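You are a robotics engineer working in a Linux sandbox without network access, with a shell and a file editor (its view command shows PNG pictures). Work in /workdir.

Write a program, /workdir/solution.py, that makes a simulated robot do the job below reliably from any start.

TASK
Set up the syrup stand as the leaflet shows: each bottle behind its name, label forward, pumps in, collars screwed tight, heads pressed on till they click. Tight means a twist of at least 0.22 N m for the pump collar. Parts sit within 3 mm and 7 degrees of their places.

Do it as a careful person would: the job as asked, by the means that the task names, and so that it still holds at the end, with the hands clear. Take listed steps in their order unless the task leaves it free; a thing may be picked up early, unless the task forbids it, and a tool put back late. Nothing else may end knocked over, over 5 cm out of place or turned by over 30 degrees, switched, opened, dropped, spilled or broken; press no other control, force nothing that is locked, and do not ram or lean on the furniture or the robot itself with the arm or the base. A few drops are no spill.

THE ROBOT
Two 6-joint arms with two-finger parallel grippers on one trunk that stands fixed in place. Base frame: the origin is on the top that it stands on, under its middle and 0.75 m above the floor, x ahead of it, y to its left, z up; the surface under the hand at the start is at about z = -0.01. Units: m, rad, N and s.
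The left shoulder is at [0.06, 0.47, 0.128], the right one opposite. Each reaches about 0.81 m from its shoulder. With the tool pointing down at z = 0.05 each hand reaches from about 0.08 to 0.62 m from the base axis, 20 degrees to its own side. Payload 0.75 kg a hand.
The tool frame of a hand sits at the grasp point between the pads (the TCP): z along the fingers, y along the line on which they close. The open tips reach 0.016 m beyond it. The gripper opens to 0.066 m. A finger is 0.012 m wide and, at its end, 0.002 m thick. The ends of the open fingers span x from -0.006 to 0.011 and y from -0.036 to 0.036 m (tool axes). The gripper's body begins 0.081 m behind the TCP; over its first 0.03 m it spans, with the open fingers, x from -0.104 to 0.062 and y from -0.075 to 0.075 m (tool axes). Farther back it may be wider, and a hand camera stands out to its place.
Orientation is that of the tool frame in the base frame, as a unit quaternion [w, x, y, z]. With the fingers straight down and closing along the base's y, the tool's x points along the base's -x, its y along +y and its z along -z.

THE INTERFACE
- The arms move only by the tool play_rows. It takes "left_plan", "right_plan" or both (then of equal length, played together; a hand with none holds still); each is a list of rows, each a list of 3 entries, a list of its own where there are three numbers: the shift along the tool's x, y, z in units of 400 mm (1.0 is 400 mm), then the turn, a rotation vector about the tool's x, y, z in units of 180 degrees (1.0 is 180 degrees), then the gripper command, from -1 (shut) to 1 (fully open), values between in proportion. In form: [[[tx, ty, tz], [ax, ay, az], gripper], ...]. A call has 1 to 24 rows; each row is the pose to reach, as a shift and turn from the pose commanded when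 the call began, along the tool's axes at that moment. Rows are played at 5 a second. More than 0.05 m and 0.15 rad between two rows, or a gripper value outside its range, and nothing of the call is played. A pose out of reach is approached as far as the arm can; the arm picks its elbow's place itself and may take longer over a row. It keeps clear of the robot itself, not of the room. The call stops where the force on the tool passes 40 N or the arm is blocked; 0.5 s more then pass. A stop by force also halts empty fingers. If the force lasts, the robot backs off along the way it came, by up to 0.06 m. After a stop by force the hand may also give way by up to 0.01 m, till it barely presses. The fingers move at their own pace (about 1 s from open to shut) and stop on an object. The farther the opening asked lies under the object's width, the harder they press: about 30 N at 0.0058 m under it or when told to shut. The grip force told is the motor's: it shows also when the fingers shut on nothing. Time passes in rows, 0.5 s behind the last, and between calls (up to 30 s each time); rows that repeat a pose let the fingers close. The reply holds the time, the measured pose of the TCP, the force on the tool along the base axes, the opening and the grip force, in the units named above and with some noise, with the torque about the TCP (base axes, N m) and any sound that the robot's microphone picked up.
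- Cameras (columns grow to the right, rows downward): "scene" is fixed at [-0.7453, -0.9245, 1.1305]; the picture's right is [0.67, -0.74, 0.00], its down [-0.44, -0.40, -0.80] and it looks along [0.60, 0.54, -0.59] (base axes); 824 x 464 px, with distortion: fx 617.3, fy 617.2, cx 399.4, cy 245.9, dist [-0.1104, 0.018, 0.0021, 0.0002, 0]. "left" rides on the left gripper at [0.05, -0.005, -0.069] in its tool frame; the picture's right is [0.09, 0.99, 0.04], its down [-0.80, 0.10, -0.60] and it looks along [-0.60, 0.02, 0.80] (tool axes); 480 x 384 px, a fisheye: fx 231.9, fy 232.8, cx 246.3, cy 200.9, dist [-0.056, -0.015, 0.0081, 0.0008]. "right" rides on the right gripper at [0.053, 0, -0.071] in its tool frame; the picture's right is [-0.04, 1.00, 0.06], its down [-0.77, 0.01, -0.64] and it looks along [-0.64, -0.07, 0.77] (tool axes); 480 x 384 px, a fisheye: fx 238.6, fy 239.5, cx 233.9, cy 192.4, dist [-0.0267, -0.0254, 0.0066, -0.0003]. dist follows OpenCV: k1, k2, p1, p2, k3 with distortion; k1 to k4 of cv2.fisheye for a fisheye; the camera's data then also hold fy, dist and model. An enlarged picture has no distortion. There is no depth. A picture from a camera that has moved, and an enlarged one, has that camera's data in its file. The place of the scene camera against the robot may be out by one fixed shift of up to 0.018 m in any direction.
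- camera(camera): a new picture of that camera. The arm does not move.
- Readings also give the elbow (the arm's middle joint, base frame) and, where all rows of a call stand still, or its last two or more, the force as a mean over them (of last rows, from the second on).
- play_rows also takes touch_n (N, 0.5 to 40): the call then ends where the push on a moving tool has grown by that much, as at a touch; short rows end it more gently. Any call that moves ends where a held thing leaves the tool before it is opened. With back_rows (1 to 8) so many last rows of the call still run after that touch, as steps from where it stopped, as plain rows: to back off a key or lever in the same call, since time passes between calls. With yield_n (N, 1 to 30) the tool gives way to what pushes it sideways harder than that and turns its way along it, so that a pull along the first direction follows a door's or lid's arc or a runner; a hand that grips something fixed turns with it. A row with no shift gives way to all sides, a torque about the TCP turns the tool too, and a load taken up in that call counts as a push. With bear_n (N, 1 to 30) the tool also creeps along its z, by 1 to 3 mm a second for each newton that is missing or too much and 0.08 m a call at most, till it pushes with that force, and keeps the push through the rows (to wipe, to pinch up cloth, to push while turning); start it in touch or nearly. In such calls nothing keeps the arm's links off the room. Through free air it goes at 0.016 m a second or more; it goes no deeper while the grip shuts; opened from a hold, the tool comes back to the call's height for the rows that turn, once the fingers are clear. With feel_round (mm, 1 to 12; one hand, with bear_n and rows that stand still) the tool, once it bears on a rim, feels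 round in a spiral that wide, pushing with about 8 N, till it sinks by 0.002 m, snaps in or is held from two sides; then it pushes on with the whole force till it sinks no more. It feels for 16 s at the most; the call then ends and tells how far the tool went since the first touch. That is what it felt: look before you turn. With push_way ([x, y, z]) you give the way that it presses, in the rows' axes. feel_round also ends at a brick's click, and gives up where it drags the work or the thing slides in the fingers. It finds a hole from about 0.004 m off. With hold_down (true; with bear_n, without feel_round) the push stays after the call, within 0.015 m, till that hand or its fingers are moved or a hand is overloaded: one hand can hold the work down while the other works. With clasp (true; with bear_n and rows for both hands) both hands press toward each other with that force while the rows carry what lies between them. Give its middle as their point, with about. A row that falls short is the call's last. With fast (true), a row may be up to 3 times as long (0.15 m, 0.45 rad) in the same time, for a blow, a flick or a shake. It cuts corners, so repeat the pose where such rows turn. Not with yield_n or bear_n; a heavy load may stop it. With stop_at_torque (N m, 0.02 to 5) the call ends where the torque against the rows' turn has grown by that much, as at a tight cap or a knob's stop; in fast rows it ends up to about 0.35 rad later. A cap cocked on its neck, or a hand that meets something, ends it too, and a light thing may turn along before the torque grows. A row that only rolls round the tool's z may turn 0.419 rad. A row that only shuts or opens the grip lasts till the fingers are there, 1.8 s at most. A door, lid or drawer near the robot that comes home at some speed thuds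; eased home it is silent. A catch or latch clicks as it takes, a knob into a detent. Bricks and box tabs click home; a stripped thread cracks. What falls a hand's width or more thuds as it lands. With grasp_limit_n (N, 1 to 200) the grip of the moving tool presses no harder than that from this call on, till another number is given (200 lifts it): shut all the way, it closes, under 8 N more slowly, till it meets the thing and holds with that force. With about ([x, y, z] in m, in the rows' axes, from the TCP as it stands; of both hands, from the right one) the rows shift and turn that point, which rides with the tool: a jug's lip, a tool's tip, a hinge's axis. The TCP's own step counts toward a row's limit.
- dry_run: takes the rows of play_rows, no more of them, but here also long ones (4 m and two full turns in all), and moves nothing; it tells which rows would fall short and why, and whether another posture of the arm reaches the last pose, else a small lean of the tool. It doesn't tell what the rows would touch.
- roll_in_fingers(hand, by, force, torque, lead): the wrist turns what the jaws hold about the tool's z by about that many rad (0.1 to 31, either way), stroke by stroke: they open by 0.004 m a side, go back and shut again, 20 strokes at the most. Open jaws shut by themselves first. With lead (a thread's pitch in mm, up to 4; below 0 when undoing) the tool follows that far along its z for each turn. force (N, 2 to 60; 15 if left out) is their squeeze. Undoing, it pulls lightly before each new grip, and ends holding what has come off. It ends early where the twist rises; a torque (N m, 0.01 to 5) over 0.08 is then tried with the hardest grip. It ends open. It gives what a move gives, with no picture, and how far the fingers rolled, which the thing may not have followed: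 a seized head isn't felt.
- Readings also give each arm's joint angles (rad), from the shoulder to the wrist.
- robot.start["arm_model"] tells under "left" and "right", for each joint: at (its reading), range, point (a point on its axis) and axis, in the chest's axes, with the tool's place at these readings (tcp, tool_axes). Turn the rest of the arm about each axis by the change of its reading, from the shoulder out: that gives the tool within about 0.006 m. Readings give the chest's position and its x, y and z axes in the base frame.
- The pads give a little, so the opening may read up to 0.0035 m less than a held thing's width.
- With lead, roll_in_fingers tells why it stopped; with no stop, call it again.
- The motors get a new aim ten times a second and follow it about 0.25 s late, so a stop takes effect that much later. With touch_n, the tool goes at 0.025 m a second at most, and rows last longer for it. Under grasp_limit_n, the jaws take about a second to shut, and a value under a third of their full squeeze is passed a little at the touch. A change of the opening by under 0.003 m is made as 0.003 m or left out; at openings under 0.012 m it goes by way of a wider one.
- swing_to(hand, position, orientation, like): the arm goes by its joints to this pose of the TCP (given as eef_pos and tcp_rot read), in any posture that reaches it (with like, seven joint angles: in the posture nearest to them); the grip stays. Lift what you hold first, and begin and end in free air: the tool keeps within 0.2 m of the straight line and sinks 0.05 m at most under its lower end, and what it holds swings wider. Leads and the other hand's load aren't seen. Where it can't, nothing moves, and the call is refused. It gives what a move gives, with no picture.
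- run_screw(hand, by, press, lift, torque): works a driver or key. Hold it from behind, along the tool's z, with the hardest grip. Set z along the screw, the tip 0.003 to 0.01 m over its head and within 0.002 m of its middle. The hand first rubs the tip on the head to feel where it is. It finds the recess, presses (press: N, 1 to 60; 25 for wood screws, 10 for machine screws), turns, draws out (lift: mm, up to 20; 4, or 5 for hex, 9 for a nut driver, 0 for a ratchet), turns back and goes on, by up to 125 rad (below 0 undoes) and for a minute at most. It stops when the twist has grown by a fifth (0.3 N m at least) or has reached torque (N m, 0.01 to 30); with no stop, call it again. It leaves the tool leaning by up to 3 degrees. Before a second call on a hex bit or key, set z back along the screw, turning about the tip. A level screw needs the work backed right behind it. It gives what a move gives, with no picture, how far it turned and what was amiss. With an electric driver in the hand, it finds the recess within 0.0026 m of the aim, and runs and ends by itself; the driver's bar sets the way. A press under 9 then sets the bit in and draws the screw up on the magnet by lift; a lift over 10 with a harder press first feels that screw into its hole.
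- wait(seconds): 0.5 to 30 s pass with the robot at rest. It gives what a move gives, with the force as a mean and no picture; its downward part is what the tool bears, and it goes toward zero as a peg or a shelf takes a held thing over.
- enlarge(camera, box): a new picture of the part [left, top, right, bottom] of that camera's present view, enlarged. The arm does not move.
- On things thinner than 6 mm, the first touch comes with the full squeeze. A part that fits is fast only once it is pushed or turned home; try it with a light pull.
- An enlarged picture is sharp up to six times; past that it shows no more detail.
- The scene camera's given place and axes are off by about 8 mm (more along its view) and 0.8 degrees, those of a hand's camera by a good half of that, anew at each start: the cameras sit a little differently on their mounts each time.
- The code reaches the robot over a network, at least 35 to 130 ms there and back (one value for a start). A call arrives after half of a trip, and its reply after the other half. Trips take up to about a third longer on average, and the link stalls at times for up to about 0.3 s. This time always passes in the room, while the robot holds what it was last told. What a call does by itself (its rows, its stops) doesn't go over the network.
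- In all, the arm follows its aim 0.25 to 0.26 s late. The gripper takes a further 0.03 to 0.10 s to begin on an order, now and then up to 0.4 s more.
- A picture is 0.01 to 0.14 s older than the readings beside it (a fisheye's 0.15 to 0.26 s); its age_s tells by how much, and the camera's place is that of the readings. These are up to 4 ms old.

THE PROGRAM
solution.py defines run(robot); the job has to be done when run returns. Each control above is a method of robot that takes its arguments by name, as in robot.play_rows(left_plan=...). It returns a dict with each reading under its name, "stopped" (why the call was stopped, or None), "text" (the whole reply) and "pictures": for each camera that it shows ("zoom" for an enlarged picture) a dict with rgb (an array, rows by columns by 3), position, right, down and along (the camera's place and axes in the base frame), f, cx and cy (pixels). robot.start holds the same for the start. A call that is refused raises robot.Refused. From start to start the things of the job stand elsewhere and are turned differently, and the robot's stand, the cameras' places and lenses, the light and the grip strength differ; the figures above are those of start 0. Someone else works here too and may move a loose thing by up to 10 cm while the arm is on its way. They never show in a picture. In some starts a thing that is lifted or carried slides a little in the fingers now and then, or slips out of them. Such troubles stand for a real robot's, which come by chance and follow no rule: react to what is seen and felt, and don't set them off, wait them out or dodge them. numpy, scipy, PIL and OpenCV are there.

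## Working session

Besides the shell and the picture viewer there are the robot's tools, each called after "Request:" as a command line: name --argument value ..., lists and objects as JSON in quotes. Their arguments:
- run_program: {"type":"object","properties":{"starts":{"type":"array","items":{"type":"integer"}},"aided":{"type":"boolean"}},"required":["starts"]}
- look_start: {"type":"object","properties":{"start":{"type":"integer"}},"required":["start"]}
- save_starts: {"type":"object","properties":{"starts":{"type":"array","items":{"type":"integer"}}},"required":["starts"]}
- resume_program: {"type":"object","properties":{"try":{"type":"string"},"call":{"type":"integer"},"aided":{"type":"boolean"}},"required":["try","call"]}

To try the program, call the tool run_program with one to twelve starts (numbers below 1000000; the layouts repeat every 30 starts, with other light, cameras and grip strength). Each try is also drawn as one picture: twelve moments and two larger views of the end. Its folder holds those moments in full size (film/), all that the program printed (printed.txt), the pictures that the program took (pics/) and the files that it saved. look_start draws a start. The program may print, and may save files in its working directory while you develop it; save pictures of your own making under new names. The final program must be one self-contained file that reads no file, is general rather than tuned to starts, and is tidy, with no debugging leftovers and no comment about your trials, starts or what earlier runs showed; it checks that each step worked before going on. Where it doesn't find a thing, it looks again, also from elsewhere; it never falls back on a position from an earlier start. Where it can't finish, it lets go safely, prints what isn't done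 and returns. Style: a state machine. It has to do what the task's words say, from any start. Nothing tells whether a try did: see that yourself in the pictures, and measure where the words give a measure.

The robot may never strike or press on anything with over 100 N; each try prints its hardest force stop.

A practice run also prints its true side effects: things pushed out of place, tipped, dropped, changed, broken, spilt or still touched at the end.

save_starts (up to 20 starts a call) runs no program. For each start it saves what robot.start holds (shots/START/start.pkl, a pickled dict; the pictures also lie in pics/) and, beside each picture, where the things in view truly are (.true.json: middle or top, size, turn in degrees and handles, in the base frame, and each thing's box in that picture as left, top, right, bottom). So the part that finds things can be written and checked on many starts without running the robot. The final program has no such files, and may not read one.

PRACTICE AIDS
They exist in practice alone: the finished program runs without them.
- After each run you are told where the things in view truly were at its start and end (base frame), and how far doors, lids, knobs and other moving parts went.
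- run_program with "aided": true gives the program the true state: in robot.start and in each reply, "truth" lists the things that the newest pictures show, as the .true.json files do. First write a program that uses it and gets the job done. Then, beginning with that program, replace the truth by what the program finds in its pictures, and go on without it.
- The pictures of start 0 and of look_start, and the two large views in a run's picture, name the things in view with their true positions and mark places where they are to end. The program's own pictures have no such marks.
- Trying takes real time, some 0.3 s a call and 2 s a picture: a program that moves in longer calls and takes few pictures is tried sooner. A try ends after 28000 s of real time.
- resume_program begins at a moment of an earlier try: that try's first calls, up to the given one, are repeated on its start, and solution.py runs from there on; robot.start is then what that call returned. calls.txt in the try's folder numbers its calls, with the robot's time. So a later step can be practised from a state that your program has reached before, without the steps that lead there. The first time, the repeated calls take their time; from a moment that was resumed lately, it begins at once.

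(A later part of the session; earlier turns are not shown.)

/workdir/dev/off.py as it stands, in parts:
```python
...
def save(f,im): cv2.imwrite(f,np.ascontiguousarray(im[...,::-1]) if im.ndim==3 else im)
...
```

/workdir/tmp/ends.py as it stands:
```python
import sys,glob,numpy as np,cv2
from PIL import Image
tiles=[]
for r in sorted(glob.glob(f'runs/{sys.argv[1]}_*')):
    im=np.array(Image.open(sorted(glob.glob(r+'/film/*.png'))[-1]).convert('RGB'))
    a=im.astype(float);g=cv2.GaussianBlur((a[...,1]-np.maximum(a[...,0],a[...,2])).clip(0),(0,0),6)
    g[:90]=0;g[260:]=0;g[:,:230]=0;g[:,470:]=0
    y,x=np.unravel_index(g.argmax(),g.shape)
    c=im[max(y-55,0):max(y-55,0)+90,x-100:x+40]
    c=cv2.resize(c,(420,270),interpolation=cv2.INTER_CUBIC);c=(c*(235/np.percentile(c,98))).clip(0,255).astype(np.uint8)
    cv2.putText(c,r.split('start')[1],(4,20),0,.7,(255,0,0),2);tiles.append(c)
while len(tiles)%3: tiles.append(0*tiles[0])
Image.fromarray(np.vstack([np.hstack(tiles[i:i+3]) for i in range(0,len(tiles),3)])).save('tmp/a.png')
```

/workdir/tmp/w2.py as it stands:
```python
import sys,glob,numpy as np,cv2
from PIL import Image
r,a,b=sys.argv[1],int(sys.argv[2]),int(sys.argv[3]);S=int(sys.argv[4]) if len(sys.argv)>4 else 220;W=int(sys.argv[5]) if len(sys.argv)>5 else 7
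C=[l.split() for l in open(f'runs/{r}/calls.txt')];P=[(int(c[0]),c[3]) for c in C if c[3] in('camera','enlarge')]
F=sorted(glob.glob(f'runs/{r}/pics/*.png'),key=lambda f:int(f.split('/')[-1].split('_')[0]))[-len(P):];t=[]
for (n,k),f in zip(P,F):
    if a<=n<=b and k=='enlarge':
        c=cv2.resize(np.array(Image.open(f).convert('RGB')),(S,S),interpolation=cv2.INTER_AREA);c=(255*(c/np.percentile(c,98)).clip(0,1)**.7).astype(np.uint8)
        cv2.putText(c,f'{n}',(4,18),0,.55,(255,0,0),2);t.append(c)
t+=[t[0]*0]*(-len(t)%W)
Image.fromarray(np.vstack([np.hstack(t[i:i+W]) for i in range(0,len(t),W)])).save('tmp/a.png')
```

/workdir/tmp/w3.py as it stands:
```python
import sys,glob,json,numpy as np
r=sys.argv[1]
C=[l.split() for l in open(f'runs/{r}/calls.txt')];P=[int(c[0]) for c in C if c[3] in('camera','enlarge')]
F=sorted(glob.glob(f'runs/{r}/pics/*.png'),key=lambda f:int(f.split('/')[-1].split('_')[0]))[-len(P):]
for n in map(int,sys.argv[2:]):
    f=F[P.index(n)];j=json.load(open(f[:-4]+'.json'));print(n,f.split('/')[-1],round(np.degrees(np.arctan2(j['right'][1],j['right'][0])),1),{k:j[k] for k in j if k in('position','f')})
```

Request:
run_program --starts '[172,177,178,179,180,181,192,193,195,200,206,216]'

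```text
start 172: the program ran to its end; ended at 1198 s after 701 calls; force stops 0; side effects: none; picture: runs/053_start172/film.png
truly, at the start (base frame, m): vanilla syrup bottle middle [0.294, 0.2, 0.048], turned -102.0 degrees; syrup pump middle [0.247, -0.352, 0.073], turned 54.0 degrees; cherry syrup bottle middle [0.428, 0.138, 0.048], turned -134.0 degrees; syrup pump middle [0.293, -0.373, 0.073], turned -114.0 degrees; mint syrup bottle middle [0.122, 0.039, 0.048], turned -115.0 degrees; syrup pump middle [0.34, -0.394, 0.073], turned -179.0 degrees; pump collar middle [0.357, 0.073, 0.0], turned -98.0 degrees; pump head middle [0.28, -0.084, 0.002], turned 34.0 degrees; pump collar middle [0.268, -0.011, 0.0], turned -99.0 degrees; pump head middle [0.26, -0.151, 0.002], turned -63.0 degrees; pump collar middle [0.218, -0.086, 0.0], turned -54.0 degrees; pump head middle [0.143, -0.237, 0.002], turned -116.0 degrees; pump holder middle [0.293, -0.373, 0.047], turned -24.0 degrees; syrup stand middle [0.373, -0.092, 0.006], turned -94.0 degrees; syrup stand leaflet middle [0.591, -0.085, 0.124], turned -93.0 degrees; wooden hopper lid middle [0.341, 0.328, 0.002], turned -54.0 degrees
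truly, at the end (base frame, m): vanilla syrup bottle middle [0.387, -0.016, 0.057], turned -96.0 degrees; syrup pump middle [0.386, -0.016, 0.084], turned 100.0 degrees; cherry syrup bottle middle [0.382, -0.092, 0.057], turned -96.0 degrees; syrup pump middle [0.382, -0.093, 0.084], turned -97.0 degrees; mint syrup bottle middle [0.375, -0.168, 0.057], turned -95.0 degrees; syrup pump middle [0.376, -0.168, 0.084], turned 156.0 degrees; pump collar middle [0.387, -0.016, 0.111], turned -72.0 degrees; pump head middle [0.368, -0.092, 0.155], turned -94.0 degrees; pump collar middle [0.375, -0.168, 0.111], turned 115.0 degrees; pump head middle [0.362, -0.167, 0.155], turned -93.0 degrees; pump collar middle [0.382, -0.092, 0.111], turned -165.0 degrees; pump head middle [0.372, -0.015, 0.155], turned -95.0 degrees; pump holder middle [0.293, -0.373, 0.047], turned -24.0 degrees; copper grounds spout middle [0.247, 0.456, 0.011], turned -123.0 degrees; timer knob middle [0.194, 0.386, 0.0], turned -40.0 degrees; rubber bellows middle [0.386, 0.47, 0.008], turned -85.0 degrees
The syrup stand is set up.

start 177: the program ran to its end; ended at 1239 s after 721 calls; force stops 0; side effects: none; picture: runs/053_start177/film.png
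truly, at the start (base frame, m): vanilla syrup bottle middle [0.31, 0.031, 0.056], turned -89.0 degrees; syrup pump middle [0.322, -0.466, 0.083], turned 135.0 degrees; cherry syrup bottle middle [0.36, 0.144, 0.056], turned 103.0 degrees; syrup pump middle [0.376, -0.463, 0.083], turned -159.0 degrees; mint syrup bottle middle [0.455, 0.081, 0.056], turned -68.0 degrees; syrup pump middle [0.43, -0.461, 0.083], turned -5.0 degrees; pump collar middle [0.203, -0.153, 0.004], turned -52.0 degrees; pump head middle [0.287, -0.257, 0.006], turned -107.0 degrees; pump collar middle [0.289, -0.084, 0.004], turned -133.0 degrees; pump head middle [0.292, -0.316, 0.006], turned -81.0 degrees; pump collar middle [0.263, -0.147, 0.004], turned -81.0 degrees; pump head middle [0.445, -0.33, 0.006], turned -89.0 degrees; bean hopper middle [0.373, 0.409, 0.022], turned -96.0 degrees; coffee grinder base middle [0.304, 0.53, 0.073], turned -82.0 degrees; rubber bellows middle [0.274, 0.397, 0.013], turned -95.0 degrees; finger guard middle [0.407, 0.324, 0.009], turned -89.0 degrees
truly, at the end (base frame, m): vanilla syrup bottle middle [0.425, -0.062, 0.066], turned -86.0 degrees; syrup pump middle [0.425, -0.062, 0.095], turned 129.0 degrees; cherry syrup bottle middle [0.434, -0.143, 0.066], turned -85.0 degrees; syrup pump middle [0.435, -0.143, 0.095], turned -171.0 degrees; mint syrup bottle middle [0.444, -0.224, 0.066], turned -85.0 degrees; syrup pump middle [0.443, -0.224, 0.095], turned -67.0 degrees; pump collar middle [0.425, -0.062, 0.123], turned -159.0 degrees; pump head middle [0.411, -0.064, 0.171], turned -84.0 degrees; pump collar middle [0.444, -0.224, 0.123], turned 17.0 degrees; pump head middle [0.42, -0.145, 0.17], turned -83.0 degrees; pump collar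 middle [0.434, -0.143, 0.123], turned 82.0 degrees; pump head middle [0.428, -0.226, 0.17], turned -84.0 degrees; pump holder middle [0.376, -0.464, 0.055], turned 3.0 degrees; rubber bellows middle [0.274, 0.397, 0.013], turned -95.0 degrees; coffee grinder base middle [0.304, 0.53, 0.073], turned -82.0 degrees; copper grounds spout middle [0.185, 0.357, 0.014], turned -136.0 degrees
The syrup stand is set up.

start 178: the program ran to its end; ended at 1199 s after 697 calls; force stops 0; side effects: none; picture: runs/053_start178/film.png
truly, at the start (base frame, m): vanilla syrup bottle middle [0.264, 0.029, 0.057], turned -142.0 degrees; syrup pump middle [0.348, -0.446, 0.083], turned -98.0 degrees; cherry syrup bottle middle [0.403, 0.232, 0.057], turned -120.0 degrees; syrup pump middle [0.401, -0.437, 0.083], turned -18.0 degrees; mint syrup bottle middle [0.431, 0.054, 0.057], turned -97.0 degrees; syrup pump middle [0.454, -0.428, 0.083], turned 116.0 degrees; pump collar middle [0.249, -0.105, 0.005], turned -116.0 degrees; pump head middle [0.345, -0.235, 0.007], turned -68.0 degrees; pump collar middle [0.312, -0.061, 0.005], turned -72.0 degrees; pump head middle [0.402, -0.349, 0.007], turned -89.0 degrees; pump collar middle [0.265, -0.172, 0.005], turned -78.0 degrees; pump head middle [0.23, -0.356, 0.007], turned -53.0 degrees; pump holder middle [0.401, -0.437, 0.056], turned 10.0 degrees; coffee grinder base middle [0.355, 0.539, 0.077], turned -54.0 degrees; bean hopper middle [0.396, 0.413, 0.022], turned -129.0 degrees; rubber bellows middle [0.294, 0.38, 0.013], turned -83.0 degrees
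truly, at the end (base frame, m): vanilla syrup bottle middle [0.444, -0.077, 0.066], turned -87.0 degrees; syrup pump middle [0.444, -0.078, 0.095], turned -98.0 degrees; cherry syrup bottle middle [0.45, -0.158, 0.066], turned -87.0 degrees; syrup pump middle [0.45, -0.158, 0.095], turned -42.0 degrees; mint syrup bottle middle [0.457, -0.238, 0.066], turned -86.0 degrees; syrup pump middle [0.457, -0.237, 0.095], turned 49.0 degrees; pump collar middle [0.444, -0.077, 0.123], turned -178.0 degrees; pump head middle [0.43, -0.079, 0.17], turned -85.0 degrees; pump collar middle [0.457, -0.238, 0.123], turned 139.0 degrees; pump head middle [0.442, -0.239, 0.17], turned -85.0 degrees; pump collar middle [0.45, -0.158, 0.123], turned 162.0 degrees; pump head middle [0.436, -0.159, 0.17], turned -84.0 degrees; pump holder middle [0.401, -0.437, 0.056], turned 10.0 degrees; rubber bellows middle [0.294, 0.38, 0.013], turned -83.0 degrees; copper grounds spout middle [0.175, 0.358, 0.016], turned -78.0 degrees; timer knob middle [0.237, 0.327, 0.006], turned -48.0 degrees
The syrup stand is set up.

start 179: the program ran to its end; ended at 1286 s after 754 calls; force stops 0; side effects: none; picture: runs/053_start179/film.png
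truly, at the start (base frame, m): vanilla syrup bottle middle [0.416, 0.166, 0.055], turned -47.0 degrees; syrup pump middle [0.288, -0.338, 0.082], turned -123.0 degrees; cherry syrup bottle middle [0.184, 0.098, 0.055], turned 6.0 degrees; syrup pump middle [0.341, -0.351, 0.082], turned 155.0 degrees; mint syrup bottle middle [0.244, 0.253, 0.055], turned -65.0 degrees; syrup pump middle [0.393, -0.365, 0.082], turned 103.0 degrees; pump collar middle [0.265, 0.083, 0.003], turned -105.0 degrees; pump head middle [0.271, -0.082, 0.006], turned 59.0 degrees; pump collar middle [0.242, -0.162, 0.003], turned -108.0 degrees; pump head middle [0.231, -0.023, 0.006], turned -33.0 degrees; pump collar middle [0.22, -0.117, 0.003], turned -80.0 degrees; pump head middle [0.091, -0.107, 0.006], turned -137.0 degrees; syrup stand middle [0.377, -0.067, 0.011], turned -93.0 degrees; pump holder middle [0.341, -0.351, 0.054], turned -15.0 degrees; syrup stand leaflet middle [0.561, -0.116, 0.128], turned -89.0 degrees; finger guard middle [0.415, 0.359, 0.009], turned -79.0 degrees
truly, at the end (base frame, m): vanilla syrup bottle middle [0.389, 0.014, 0.065], turned -93.0 degrees; syrup pump middle [0.389, 0.014, 0.093], turned -80.0 degrees; cherry syrup bottle middle [0.387, -0.069, 0.065], turned -94.0 degrees; syrup pump middle [0.387, -0.069, 0.093], turned -163.0 degrees; mint syrup bottle middle [0.38, -0.149, 0.065], turned -94.0 degrees; syrup pump middle [0.38, -0.15, 0.093], turned 86.0 degrees; pump collar middle [0.389, 0.014, 0.122], turned 93.0 degrees; pump head middle [0.366, -0.149, 0.169], turned -94.0 degrees; pump collar middle [0.38, -0.149, 0.122], turned 103.0 degrees; pump head middle [0.375, 0.015, 0.169], turned -94.0 degrees; pump collar middle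 [0.387, -0.069, 0.122], turned 128.0 degrees; pump head middle [0.372, -0.068, 0.169], turned -93.0 degrees; pump holder middle [0.341, -0.351, 0.054], turned -15.0 degrees; wooden hopper lid middle [0.291, 0.372, 0.005], turned -108.0 degrees; bean hopper middle [0.426, 0.485, 0.02], turned -89.0 degrees; finger guard middle [0.415, 0.359, 0.009], turned -79.0 degrees
Setback: the collar is not where it was.
The syrup stand is set up.

start 180: the program ran to its end; ended at 1296 s after 741 calls; force stops 0; side effects: none; picture: runs/053_start180/film.png
truly, at the start (base frame, m): vanilla syrup bottle middle [0.169, 0.133, 0.046], turned -138.0 degrees; syrup pump middle [0.334, -0.319, 0.071], turned -47.0 degrees; cherry syrup bottle middle [0.423, 0.297, 0.046], turned 12.0 degrees; syrup pump middle [0.376, -0.348, 0.071], turned 18.0 degrees; mint syrup bottle middle [0.455, 0.148, 0.046], turned -90.0 degrees; syrup pump middle [0.417, -0.377, 0.071], turned -29.0 degrees; pump collar middle [0.313, 0.175, -0.002], turned -119.0 degrees; pump head middle [0.271, -0.2, 0.0], turned 152.0 degrees; pump collar middle [0.248, 0.109, -0.002], turned -18.0 degrees; pump head middle [0.188, -0.111, 0.0], turned -100.0 degrees; pump collar middle [0.236, 0.015, -0.002], turned -126.0 degrees; pump head middle [0.152, -0.163, 0.0], turned -98.0 degrees; pump holder middle [0.376, -0.348, 0.046], turned -35.0 degrees; syrup stand middle [0.357, -0.042, 0.005], turned -102.0 degrees; syrup stand leaflet middle [0.562, -0.066, 0.123], turned -100.0 degrees; wooden hopper lid middle [0.377, 0.405, 0.0], turned -111.0 degrees
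truly, at the end (base frame, m): vanilla syrup bottle middle [0.381, 0.031, 0.056], turned -102.0 degrees; cherry syrup bottle middle [0.365, -0.044, 0.056], turned -104.0 degrees; syrup pump middle [0.365, -0.044, 0.082], turned 75.0 degrees; mint syrup bottle middle [0.349, -0.117, 0.056], turned -105.0 degrees; syrup pump middle [0.349, -0.118, 0.082], turned -40.0 degrees; pump collar middle [0.349, -0.117, 0.109], turned -13.0 degrees; pump head middle [0.351, -0.041, 0.153], turned -103.0 degrees; pump collar middle [0.381, 0.031, 0.109], turned 76.0 degrees; pump head middle [0.367, 0.034, 0.153], turned -103.0 degrees; pump collar middle [0.365, -0.044, 0.109], turned 83.0 degrees; pump head middle [0.335, -0.115, 0.153], turned -103.0 degrees; pump holder middle [0.375, -0.348, 0.046], turned -35.0 degrees; copper grounds spout middle [0.296, 0.534, 0.009], turned -136.0 degrees; timer knob middle [0.34, 0.481, -0.001], turned -116.0 degrees; wooden hopper lid middle [0.377, 0.405, 0.0], turned -111.0 degrees; rubber bellows middle [0.427, 0.486, 0.008], turned -136.0 degrees
The syrup stand is set up.

start 181: the program ran to its end; ended at 1371 s after 801 calls; force stops 0; side effects: none; picture: runs/053_start181/film.png
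truly, at the start (base frame, m): vanilla syrup bottle middle [0.311, 0.113, 0.054], turned -125.0 degrees; syrup pump middle [0.183, -0.366, 0.08], turned 107.0 degrees; cherry syrup bottle middle [0.107, 0.127, 0.054], turned 119.0 degrees; syrup pump middle [0.235, -0.358, 0.08], turned 149.0 degrees; mint syrup bottle middle [0.389, 0.192, 0.054], turned -117.0 degrees; syrup pump middle [0.288, -0.35, 0.08], turned 98.0 degrees; pump collar middle [0.224, 0.085, 0.003], turned -89.0 degrees; pump head middle [0.175, -0.166, 0.005], turned -80.0 degrees; pump collar middle [0.15, -0.015, 0.003], turned 95.0 degrees; pump head middle [0.274, -0.252, 0.005], turned -96.0 degrees; pump collar middle [0.215, -0.107, 0.003], turned 165.0 degrees; pump head middle [0.093, -0.098, 0.005], turned -66.0 degrees; bean hopper middle [0.402, 0.442, 0.02], turned -140.0 degrees; rubber bellows middle [0.329, 0.486, 0.012], turned -89.0 degrees; coffee grinder base middle [0.373, 0.622, 0.081], turned -109.0 degrees; copper grounds spout middle [0.255, 0.511, 0.016], turned -106.0 degrees
truly, at the end (base frame, m): vanilla syrup bottle middle [0.342, -0.007, 0.063], turned -98.0 degrees; syrup pump middle [0.334, -0.085, 0.091], turned 76.0 degrees; cherry syrup bottle middle [0.334, -0.085, 0.063], turned -98.0 degrees; syrup pump middle [0.342, -0.007, 0.091], turned 165.0 degrees; mint syrup bottle middle [0.324, -0.164, 0.063], turned -96.0 degrees; syrup pump middle [0.324, -0.165, 0.091], turned 36.0 degrees; pump collar middle [0.324, -0.164, 0.119], turned 63.0 degrees; pump head middle [0.319, -0.083, 0.165], turned -96.0 degrees; pump collar middle [0.342, -0.007, 0.119], turned -114.0 degrees; pump head middle [0.31, -0.164, 0.165], turned -95.0 degrees; pump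 collar middle [0.334, -0.085, 0.119], turned -48.0 degrees; pump head middle [0.327, -0.006, 0.165], turned -94.0 degrees; pump holder middle [0.235, -0.358, 0.053], turned 9.0 degrees; copper grounds spout middle [0.255, 0.511, 0.016], turned -106.0 degrees; timer knob middle [0.25, 0.439, 0.005], turned -72.0 degrees; rubber bellows middle [0.329, 0.486, 0.012], turned -89.0 degrees
Setback: the mint bottle has slid in the fingers.
Setback: the head is not where it was.
The syrup stand is set up.

start 192: the program ran to its end; ended at 1253 s after 719 calls; force stops 0; side effects: none; picture: runs/053_start192/film.png
truly, at the start (base frame, m): vanilla syrup bottle middle [0.356, 0.121, 0.056], turned -55.0 degrees; syrup pump middle [0.335, -0.381, 0.081], turned -42.0 degrees; cherry syrup bottle middle [0.159, -0.083, 0.056], turned -125.0 degrees; syrup pump middle [0.382, -0.402, 0.081], turned 22.0 degrees; mint syrup bottle middle [0.363, -0.006, 0.056], turned -117.0 degrees; syrup pump middle [0.428, -0.423, 0.081], turned 132.0 degrees; pump collar middle [0.171, -0.283, 0.008], turned -76.0 degrees; pump head middle [0.27, -0.238, 0.01], turned -89.0 degrees; pump collar middle [0.272, -0.113, 0.008], turned -102.0 degrees; pump head middle [0.26, -0.034, 0.01], turned 4.0 degrees; pump collar middle [0.227, -0.208, 0.008], turned -102.0 degrees; pump head middle [0.191, -0.349, 0.01], turned -128.0 degrees; pump holder middle [0.382, -0.402, 0.055], turned -24.0 degrees; coffee grinder base middle [0.417, 0.523, 0.075], turned -131.0 degrees; copper grounds spout middle [0.307, 0.451, 0.018], turned -107.0 degrees; rubber bellows middle [0.381, 0.383, 0.017], turned -88.0 degrees
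truly, at the end (base frame, m): vanilla syrup bottle middle [0.394, -0.105, 0.066], turned -93.0 degrees; cherry syrup bottle middle [0.391, -0.18, 0.066], turned -94.0 degrees; syrup pump middle [0.391, -0.181, 0.092], turned -1.0 degrees; mint syrup bottle middle [0.387, -0.255, 0.066], turned -94.0 degrees; syrup pump middle [0.387, -0.256, 0.092], turned 94.0 degrees; pump collar middle [0.387, -0.255, 0.119], turned -174.0 degrees; pump head middle [0.377, -0.18, 0.163], turned -92.0 degrees; pump collar middle [0.391, -0.18, 0.119], turned 161.0 degrees; pump head middle [0.38, -0.105, 0.163], turned -91.0 degrees; pump collar middle [0.394, -0.105, 0.119], turned -166.0 degrees; pump head middle [0.373, -0.255, 0.163], turned -92.0 degrees; copper grounds spout middle [0.307, 0.451, 0.018], turned -107.0 degrees; pump holder middle [0.382, -0.402, 0.055], turned -24.0 degrees; timer knob middle [0.245, 0.339, 0.008], turned -126.0 degrees; rubber bellows middle [0.381, 0.383, 0.017], turned -88.0 degrees; coffee grinder base middle [0.417, 0.523, 0.075], turned -131.0 degrees
Setback: the collar is not where it was.
The syrup stand is set up.

start 193: the program ran to its end; ended at 1349 s after 797 calls; force stops 0; side effects: none; picture: runs/053_start193/film.png
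truly, at the start (base frame, m): vanilla syrup bottle middle [0.36, 0.304, 0.048], turned -92.0 degrees; syrup pump middle [0.307, -0.209, 0.073], turned 114.0 degrees; cherry syrup bottle middle [0.273, 0.38, 0.048], turned 1.0 degrees; syrup pump middle [0.359, -0.203, 0.073], turned -7.0 degrees; mint syrup bottle middle [0.271, 0.281, 0.048], turned -64.0 degrees; syrup pump middle [0.41, -0.197, 0.073], turned -113.0 degrees; pump collar middle [0.299, 0.178, -0.001], turned -40.0 degrees; pump head middle [0.242, -0.028, 0.001], turned -52.0 degrees; pump collar middle [0.349, 0.226, -0.001], turned -57.0 degrees; pump head middle [0.211, 0.02, 0.001], turned -82.0 degrees; pump collar middle [0.264, 0.075, -0.001], turned -60.0 degrees; pump head middle [0.339, -0.107, 0.001], turned -60.0 degrees; pump holder middle [0.359, -0.203, 0.047], turned 6.0 degrees; syrup stand middle [0.398, 0.062, 0.006], turned -84.0 degrees; syrup stand leaflet middle [0.584, 0.088, 0.124], turned -91.0 degrees; finger guard middle [0.387, 0.478, 0.006], turned -124.0 degrees
truly, at the end (base frame, m): vanilla syrup bottle middle [0.398, 0.139, 0.057], turned -85.0 degrees; syrup pump middle [0.406, 0.063, 0.085], turned 148.0 degrees; cherry syrup bottle middle [0.406, 0.063, 0.057], turned -85.0 degrees; syrup pump middle [0.415, -0.014, 0.085], turned 22.0 degrees; mint syrup bottle middle [0.414, -0.014, 0.057], turned -85.0 degrees; syrup pump middle [0.398, 0.14, 0.085], turned 177.0 degrees; pump collar middle [0.406, 0.063, 0.112], turned -92.0 degrees; pump head middle [0.392, 0.062, 0.157], turned -85.0 degrees; pump collar middle [0.414, -0.014, 0.112], turned 50.0 degrees; pump head middle [0.384, 0.138, 0.156], turned -84.0 degrees; pump collar middle [0.398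, 0.139, 0.112], turned -120.0 degrees; pump head middle [0.401, -0.016, 0.156], turned -84.0 degrees; timer knob middle [0.209, 0.504, 0.0], turned -95.0 degrees; wooden hopper lid middle [0.309, 0.521, 0.001], turned -55.0 degrees; finger guard middle [0.387, 0.478, 0.006], turned -124.0 degrees; red tin middle [0.288, -0.595, 0.006], turned -103.0 degrees
Setback: the pump's tube misses the bottle.
Setback: the pump's tube misses the bottle.
Setback: the pump's tube misses the bottle.
The syrup stand is set up.

start 195: the program ran to its end; ended at 1312 s after 782 calls; force stops 0; side effects: none; picture: runs/053_start195/film.png
truly, at the start (base frame, m): vanilla syrup bottle middle [0.286, 0.268, 0.056], turned 66.0 degrees; syrup pump middle [0.215, -0.253, 0.082], turned -27.0 degrees; cherry syrup bottle middle [0.395, 0.342, 0.056], turned -107.0 degrees; syrup pump middle [0.266, -0.236, 0.082], turned -131.0 degrees; mint syrup bottle middle [0.365, 0.212, 0.056], turned -106.0 degrees; syrup pump middle [0.317, -0.219, 0.082], turned -95.0 degrees; pump collar middle [0.218, 0.076, 0.005], turned 67.0 degrees; pump head middle [0.42, -0.13, 0.007], turned -81.0 degrees; pump collar middle [0.298, -0.046, 0.005], turned -64.0 degrees; pump head middle [0.231, -0.144, 0.007], turned 20.0 degrees; pump collar middle [0.3, 0.085, 0.005], turned -73.0 degrees; pump head middle [0.263, 0.139, 0.007], turned 16.0 degrees; pump holder middle [0.266, -0.236, 0.055], turned 18.0 degrees; syrup stand middle [0.396, 0.039, 0.012], turned -86.0 degrees; syrup stand leaflet middle [0.609, -0.015, 0.129], turned -82.0 degrees; wooden hopper lid middle [0.291, 0.455, 0.007], turned -82.0 degrees
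truly, at the end (base frame, m): vanilla syrup bottle middle [0.399, 0.12, 0.066], turned -88.0 degrees; syrup pump middle [0.403, 0.04, 0.094], turned 16.0 degrees; cherry syrup bottle middle [0.404, 0.04, 0.066], turned -87.0 degrees; syrup pump middle [0.409, -0.04, 0.094], turned -107.0 degrees; mint syrup bottle middle [0.409, -0.04, 0.066], turned -87.0 degrees; syrup pump middle [0.399, 0.121, 0.094], turned 158.0 degrees; pump collar middle [0.399, 0.12, 0.122], turned -121.0 degrees; pump head middle [0.388, 0.04, 0.169], turned -87.0 degrees; pump collar middle [0.404, 0.04, 0.122], turned 131.0 degrees; pump head middle [0.394, -0.041, 0.169], turned -86.0 degrees; pump collar middle [0.409, -0.04, 0.122], turned 135.0 degrees; pump head middle [0.384, 0.12, 0.169], turned -86.0 degrees; copper grounds spout middle [0.244, 0.521, 0.015], turned -129.0 degrees; wooden hopper lid middle [0.291, 0.455, 0.007], turned -82.0 degrees; pump holder middle [0.266, -0.236, 0.055], turned 18.0 degrees; finger guard middle [0.38, 0.468, 0.01], turned -138.0 degrees
Setback: the left arm was stopped: stopped in row 7 (left hand): the held thing left the tool; the commanded pose is now the measured one.
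The syrup stand is set up.

start 200: the program ran to its end; ended at 1304 s after 748 calls; force stops 0; side effects: none; picture: runs/053_start200/film.png
truly, at the start (base frame, m): vanilla syrup bottle middle [0.313, 0.145, 0.052], turned -22.0 degrees; syrup pump middle [0.149, -0.303, 0.078], turned -66.0 degrees; cherry syrup bottle middle [0.211, 0.228, 0.052], turned -94.0 degrees; syrup pump middle [0.197, -0.328, 0.078], turned 7.0 degrees; mint syrup bottle middle [0.313, 0.224, 0.052], turned -98.0 degrees; syrup pump middle [0.245, -0.352, 0.078], turned 84.0 degrees; pump collar middle [0.161, 0.167, 0.001], turned 80.0 degrees; pump head middle [0.097, 0.094, 0.003], turned 3.0 degrees; pump collar middle [0.109, -0.057, 0.001], turned -100.0 degrees; pump head middle [0.174, -0.231, 0.003], turned -83.0 degrees; pump collar middle [0.163, 0.092, 0.001], turned -76.0 degrees; pump head middle [0.108, -0.165, 0.003], turned -148.0 degrees; syrup stand leaflet middle [0.485, 0.067, 0.125], turned -102.0 degrees; syrup stand middle [0.249, -0.033, 0.008], turned -96.0 degrees; pump holder middle [0.197, -0.328, 0.051], turned -27.0 degrees; finger guard middle [0.389, 0.389, 0.006], turned -145.0 degrees
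truly, at the end (base frame, m): vanilla syrup bottle middle [0.267, 0.046, 0.062], turned -98.0 degrees; syrup pump middle [0.267, 0.046, 0.09], turned -3.0 degrees; cherry syrup bottle middle [0.259, -0.035, 0.062], turned -98.0 degrees; syrup pump middle [0.259, -0.035, 0.09], turned 24.0 degrees; mint syrup bottle middle [0.249, -0.114, 0.062], turned -99.0 degrees; syrup pump middle [0.249, -0.114, 0.09], turned 70.0 degrees; pump collar middle [0.249, -0.114, 0.118], turned -31.0 degrees; pump head middle [0.252, 0.047, 0.165], turned -95.0 degrees; pump collar middle [0.259, -0.035, 0.118], turned 142.0 degrees; pump head middle [0.235, -0.112, 0.165], turned -98.0 degrees; pump collar middle [0.267, 0.046, 0.118], turned 160.0 degrees; pump head middle [0.244, -0.033, 0.165], turned -97.0 degrees; pump holder middle [0.197, -0.328, 0.051], turned -27.0 degrees; wooden hopper lid middle [0.293, 0.403, 0.002], turned -57.0 degrees; rubber bellows middle [0.314, 0.529, 0.008], turned -103.0 degrees; copper grounds spout middle [0.226, 0.577, 0.013], turned -106.0 degrees
The syrup stand is set up.

start 206: the program ran to its end; ended at 1239 s after 721 calls; force stops 0; side effects: none; picture: runs/053_start206/film.png
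truly, at the start (base frame, m): vanilla syrup bottle middle [0.362, 0.146, 0.056], turned 6.0 degrees; syrup pump middle [0.221, -0.326, 0.081], turned -18.0 degrees; cherry syrup bottle middle [0.404, 0.224, 0.056], turned -78.0 degrees; syrup pump middle [0.273, -0.33, 0.081], turned -40.0 degrees; mint syrup bottle middle [0.149, 0.137, 0.056], turned -51.0 degrees; syrup pump middle [0.325, -0.335, 0.081], turned 56.0 degrees; pump collar middle [0.187, 0.08, 0.006], turned -109.0 degrees; pump head middle [0.204, -0.073, 0.008], turned -119.0 degrees; pump collar middle [0.247, 0.069, 0.006], turned -129.0 degrees; pump head middle [0.209, -0.163, 0.008], turned 17.0 degrees; pump collar middle [0.243, -0.036, 0.006], turned -132.0 degrees; pump head middle [0.308, -0.238, 0.008], turned -103.0 degrees; pump holder middle [0.273, -0.33, 0.055], turned -5.0 degrees; syrup stand leaflet middle [0.539, -0.16, 0.13], turned -94.0 degrees; syrup stand middle [0.357, -0.066, 0.013], turned -90.0 degrees; wooden hopper lid middle [0.346, 0.372, 0.008], turned -75.0 degrees
truly, at the end (base frame, m): vanilla syrup bottle middle [0.366, 0.011, 0.065], turned -91.0 degrees; syrup pump middle [0.366, 0.011, 0.093], turned 18.0 degrees; cherry syrup bottle middle [0.367, -0.067, 0.065], turned -90.0 degrees; mint syrup bottle middle [0.366, -0.144, 0.065], turned -91.0 degrees; syrup pump middle [0.366, -0.144, 0.093], turned 13.0 degrees; pump collar middle [0.366, 0.011, 0.12], turned 58.0 degrees; pump head middle [0.352, 0.011, 0.166], turned -90.0 degrees; pump collar middle [0.366, -0.144, 0.12], turned 54.0 degrees; pump head middle [0.353, -0.067, 0.166], turned -91.0 degrees; pump collar middle [0.367, -0.067, 0.12], turned 49.0 degrees; pump head middle [0.351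, -0.144, 0.166], turned -89.0 degrees; pump holder middle [0.273, -0.33, 0.055], turned -5.0 degrees; copper grounds spout middle [0.239, 0.508, 0.017], turned -122.0 degrees; timer knob middle [0.226, 0.429, 0.007], turned -64.0 degrees; rubber bellows middle [0.337, 0.489, 0.016], turned -95.0 degrees; wooden hopper lid middle [0.346, 0.372, 0.008], turned -75.0 degrees
The syrup stand is set up.

start 216: the program ran to its end; ended at 1444 s after 828 calls; force stops 0; side effects: none; picture: runs/053_start216/film.png
truly, at the start (base frame, m): vanilla syrup bottle middle [0.379, 0.31, 0.049], turned 136.0 degrees; syrup pump middle [0.203, -0.265, 0.075], turned -84.0 degrees; cherry syrup bottle middle [0.14, 0.108, 0.049], turned -94.0 degrees; syrup pump middle [0.255, -0.27, 0.075], turned 100.0 degrees; mint syrup bottle middle [0.492, 0.168, 0.049], turned -47.0 degrees; syrup pump middle [0.307, -0.275, 0.075], turned -137.0 degrees; pump collar middle [0.298, 0.176, -0.001], turned -57.0 degrees; pump head middle [0.273, -0.066, 0.001], turned -97.0 degrees; pump collar middle [0.251, 0.091, -0.001], turned -72.0 degrees; pump head middle [0.38, -0.173, 0.001], turned -120.0 degrees; pump collar middle [0.25, -0.016, -0.001], turned -106.0 degrees; pump head middle [0.218, -0.157, 0.001], turned -68.0 degrees; pump holder middle [0.255, -0.27, 0.048], turned -5.0 degrees; syrup stand middle [0.392, -0.011, 0.006], turned -83.0 degrees; syrup stand leaflet middle [0.589, -0.097, 0.123], turned -96.0 degrees; wooden hopper lid middle [0.355, 0.392, 0.001], turned -66.0 degrees
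truly, at the end (base frame, m): vanilla syrup bottle middle [0.39, 0.068, 0.058], turned -84.0 degrees; syrup pump middle [0.39, 0.068, 0.086], turned -30.0 degrees; cherry syrup bottle middle [0.399, -0.009, 0.058], turned -83.0 degrees; syrup pump middle [0.399, -0.01, 0.086], turned 136.0 degrees; mint syrup bottle middle [0.41, -0.087, 0.058], turned -85.0 degrees; syrup pump middle [0.41, -0.087, 0.086], turned -128.0 degrees; pump collar middle [0.41, -0.087, 0.114], turned -172.0 degrees; pump head middle [0.376, 0.066, 0.159], turned -83.0 degrees; pump collar middle [0.399, -0.009, 0.114], turned -138.0 degrees; pump head middle [0.385, -0.012, 0.159], turned -82.0 degrees; pump collar middle [0.39, 0.068, 0.114], turned 34.0 degrees; pump head middle [0.396, -0.09, 0.159], turned -79.0 degrees; timer knob middle [0.258, 0.433, 0.0], turned -102.0 degrees; rubber bellows middle [0.31, 0.495, 0.007], turned -107.0 degrees; copper grounds spout middle [0.212, 0.545, 0.011], turned -67.0 degrees; pump holder middle [0.255, -0.27, 0.048], turned -5.0 degrees
The syrup stand is set up.
```

```bash
cd /workdir; cmp solution.py tmp/final_052.py && echo same; ls -d runs/052* 2>/dev/null | head; python3 tmp/ends.py 053
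```

```text
same
```

View /workdir/tmp/a.png

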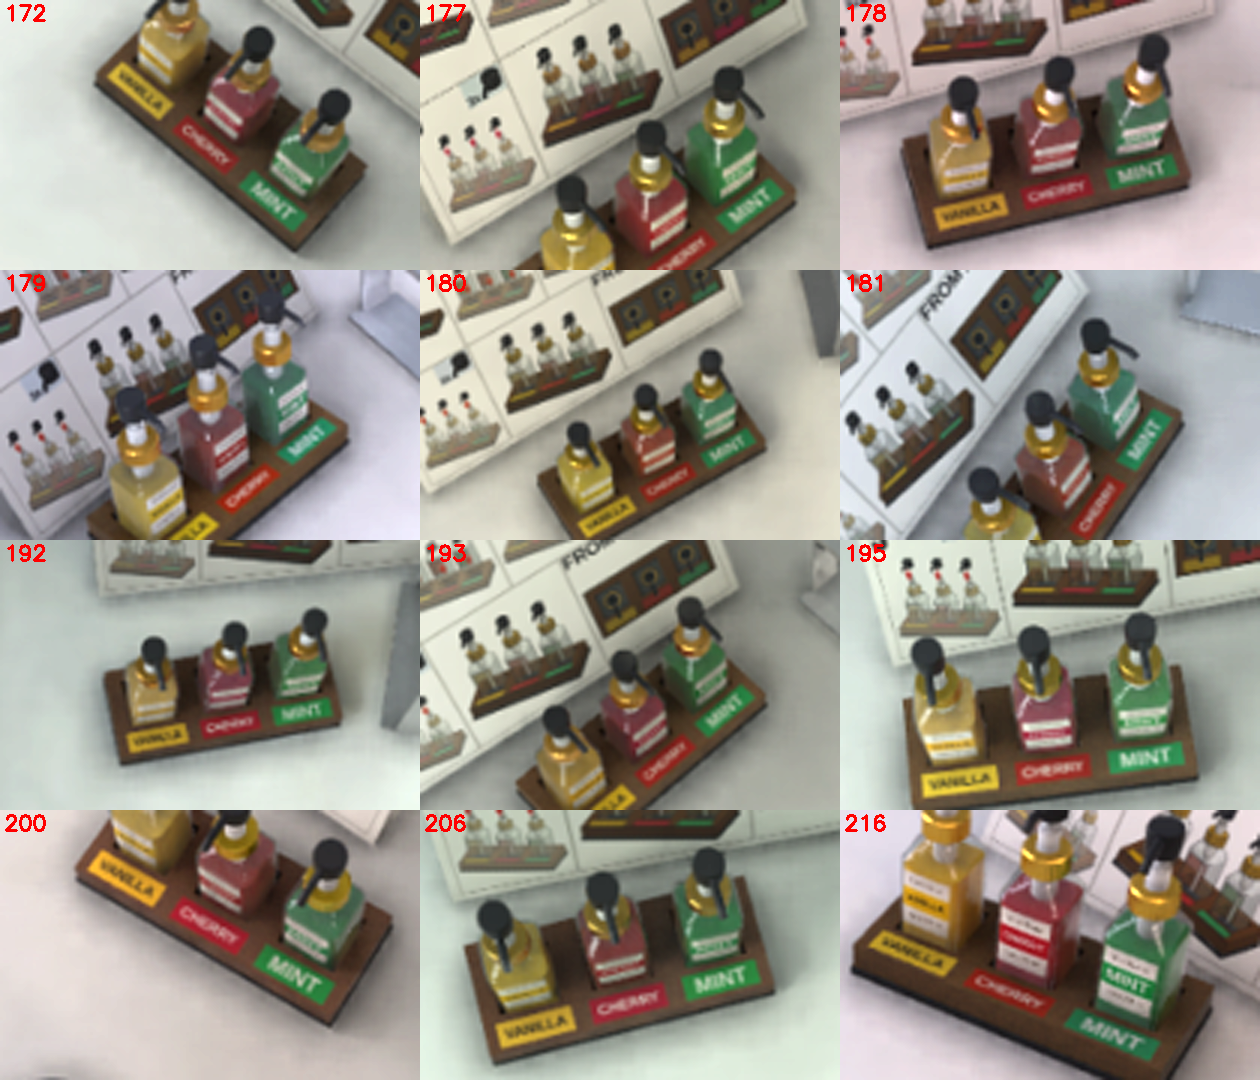

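```bash
cd /workdir; for s in 193 195 216; do echo $s; awk '$1>120&&($4=="enlarge"||$4=="camera"){printf "%s%s ", $1,($4=="camera"?"c":"")}' runs/053_start$s/calls.txt; echo; done; sed -n '300,302p' runs/053_start195/calls.txt | cut -c1-200; grep -n -i "left the\|stop" runs/053_start195/calls.txt | cut -c1-160 | head -5; python3 tmp/w2.py 053_start193 235 345 250 6
```

```text
193
121 123 125 127 129 131 134 136 138 139 140 145 151 154 155 170 174 180 183 184 201 205 211 217 234 241 245 246 261 266 274 278 289 295 302 334 340 344 363 366 372 376 394 397 403 407 430 434 440 443 444 466 475 484 498 503 512 516 517 541 550 559 572 578 584 588 589 609 617 624 630 638 646 663 669 675 678 680 698 702 711 714 716 729 733 741 745 760 766 770 772 792 
195
122 124 126 129 132 135 138 141 143 144 145 149 155 163 166 173 177 178 192 196 202 206 207 222 225 232 236 251 260 264 265 281 284 290 295 314 317 323 328 354 357 363 367 388 392 399 402 403 424 434 443 463 468 476 479 480 497 506 512 518 525 531 537 553 557 564 568 569 594 600 609 616 624 630 637 649 656 662 666 668 683 688 694 698 700 715 718 727 731 750 757 760 762 777 
216
122 126 128 131 133 135 138 141 143 146 148 151 153 156 158 159 160 163 173 176 177 191 195 201 205 206 221 225 231 235 252 258 262 263 279 283 289 294 315 318 324 328 348 351 358 362 380 385 392 396 397 417 425 435 456 463 472 476 477 495 504 511 520 526 534 541 563 569 575 578 595 601 604 605 626 635 645 661 669 676 679 681 696 700 709 713 715 734 753 758 764 769 786 795 799 801 823 
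300 534.9 s play_rows
301 536.3 s play_rows
302 537.6 s play_rows
```

View /workdir/tmp/a.png

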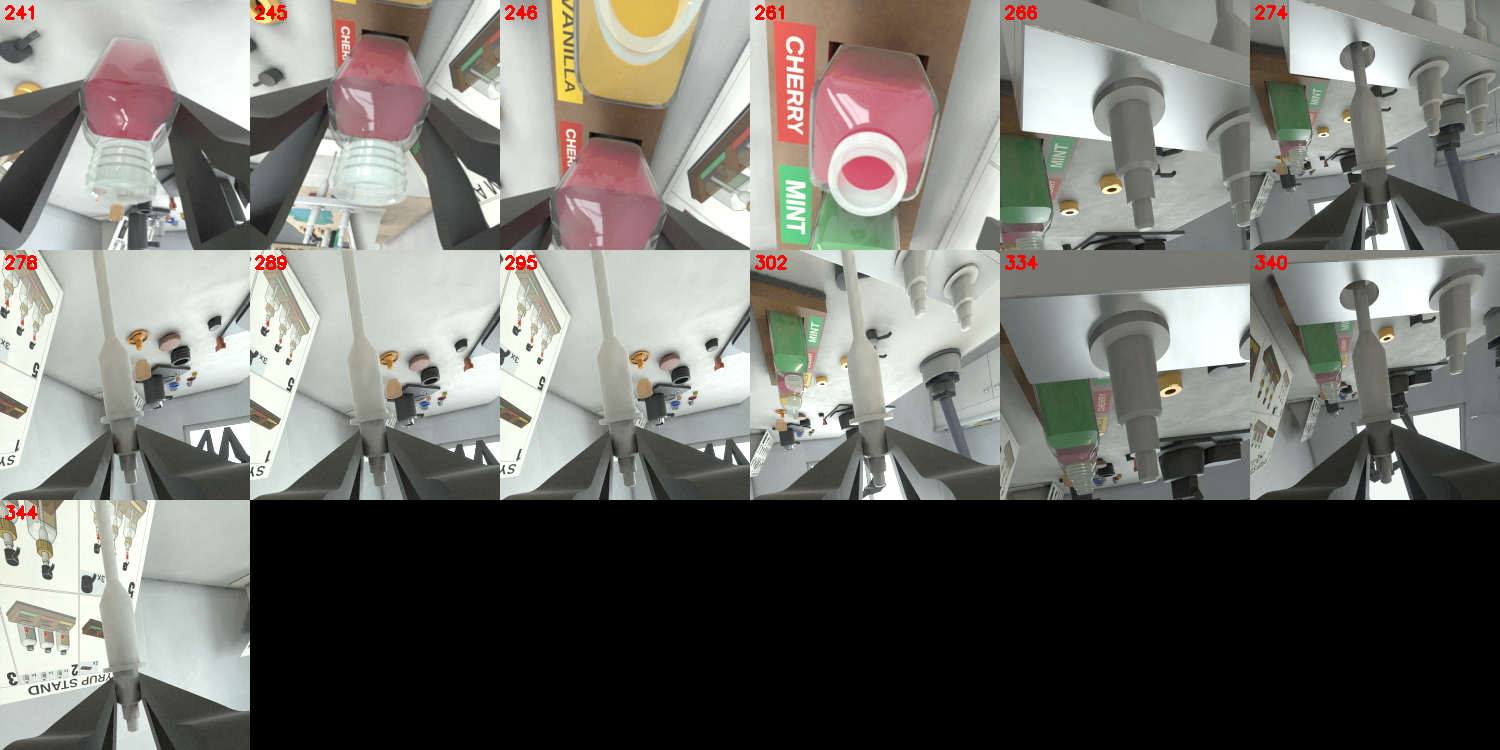

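```bash
cd /workdir; python3 tmp/w2.py 053_start195 148 193 250 7; cp tmp/a.png tmp/b.png; python3 tmp/w2.py 053_start216 760 830 250 7; python3 -c "
from PIL import Image;import numpy as np
Image.fromarray(np.vstack([np.array(Image.open(f)) for f in('tmp/b.png','tmp/a.png')])).save('tmp/a.png')"; python3 tmp/w3.py 053_start216 786 795 799 801 823; grep -n "def seat" -A16 src/6_world.py; sed -n '/    def move/,/    def relax/p' src/2_arm.py; ls dev/exp_*; cat dev/exp_stop*.py 2>/dev/null
```

```text
786 846_zoom.png -92.1 {'position': [0.2099, 0.0023, 0.0916], 'f': 472.6}
795 855_zoom.png -92.0 {'position': [0.2096, 0.0026, 0.0781], 'f': 440.7}
799 860_zoom.png 124.1 {'position': [0.3502, -0.039, 0.2679], 'f': 671.9}
801 862_zoom.png 124.5 {'position': [0.3375, -0.0467, 0.2401], 'f': 437.6}
823 884_zoom.png 124.9 {'position': [0.3359, -0.0505, 0.2459], 'f': 528.1}
76:    def seat(self, kind, slot):
77-        """Where a part is to end, by the part that it goes on."""
78-        if kind == "bottle":
79-            return self.pocket(slot)
80-        below, height = {"pump": ("bottle", BOTTLE_HEIGHT - PUMP_SEAT), "collar": ("pump", COLLAR_SEAT),
81-                         "head": ("pump", PUMP_HEIGHT - HEAD_SOCKET)}[kind]
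82-        return Pose(self.fitted(below, slot).pose(self.scale * height * EZ), rz(self.stand.pose.yaw))
83-
84-    def over_stand(self, points, rim=0.0):
85-        return (abs(self.stand.pose.inv()(points)[..., :2]) < np.divide(STAND_TOP, 2) + rim).all(-1)
86-
87-    def outline(self, thing):
88-        if thing.kind == "stand":
89-            return stand_outline(self.order)
90-        if thing.tipped:
91-            return {"pump": pump_outline, "collar": fallen_collar_outline, "head": fallen_head_outline}.get(
92-                thing.kind) or fallen_bottle_outline(thing.flavour)
    def move(self, goal, pace=0.015):
        self.glide(line(self.pose(), goal, pace))

    def insist(self, stopped):
        if stopped:
            raise Trouble(f"the {self.name} arm was stopped: {stopped}")

    def off(self, goal, point):
        """The shift of a point of the tool, and the turn, that lead to the goal."""
        pose = self.pose()
        return np.r_[goal(point) - pose(point), pose.to(goal)[3:]]

    def nudge(self, goal, point, rise, **options):
        """A small move that brings a point of the tool in line with its place at the goal, while it rises or sinks."""
        weight = 1 / np.array([0.2 * MM, 0.2 * MM, 3 * MM, 0.4 * DEG, 0.4 * DEG, 0.4 * DEG])
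        effort = 1 / np.array([0.02, 0.002, 0.004, 0.02, 0.02, 0.03])
        q, off = self.joints(), self.off(goal, point) * [1, 1, 0, 1, 1, 1]
        J = self.jacobian(q + self.errors[:6], self.pose()(point))
        weighted = J * weight[:, None]
        step = np.linalg.solve(weighted.T @ weighted + np.diag(effort**2), weighted.T @ (off * weight))
        step += np.linalg.solve(J, np.r_[rise * EZ, 0, 0, 0])
        shares = np.linspace(0, 1, 3 + int(abs(rise) / (3 * MM)))[1:]
        self.insist(self.drive([q + share * step for share in shares], **options))

    def settle(self, goal, point, within=0.5 * MM, tries=6):
        for _ in range(tries):
            off = self.off(goal, point)
            rise = off[2] if abs(off[2]) > within + MM else 0.0
            if norm(off[:2]) < within and not rise and norm(off[3:]) < 0.8 * DEG:
                return
            self.nudge(goal, point, rise, learn=0.35)

    def lower(self, goal, point, push=3.0, step=4 * MM, free=np.inf):
        """Goes down in steps to the goal, or till it is borne against a push (N). Gives the height that is left.

        Nothing is met higher than free above the goal.
        """
        height, pushing = -self.off(goal, point)[2], 0.0
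        while height > MM and self.support() < push + 14 and pushing <= push + 4 * (self.support() < 5):
            before, down = height, np.clip(height, 2 * MM, step)
            self.nudge(goal, point, -down, push=pushing, learn=0.35 * (height - down > free))
            height = -self.off(goal, point)[2]
            pushing = pushing + push / 2 if before - height < 0.3 * down else 0.0
        return height

    def relax(self):
dev/exp_base.py
dev/exp_drop.py
dev/exp_drop2.py
dev/exp_fall.py
dev/exp_head.py
dev/exp_stop.py
dev/exp_turn.py

STOP[0]=lambda job,name: name in('recover','take')
```

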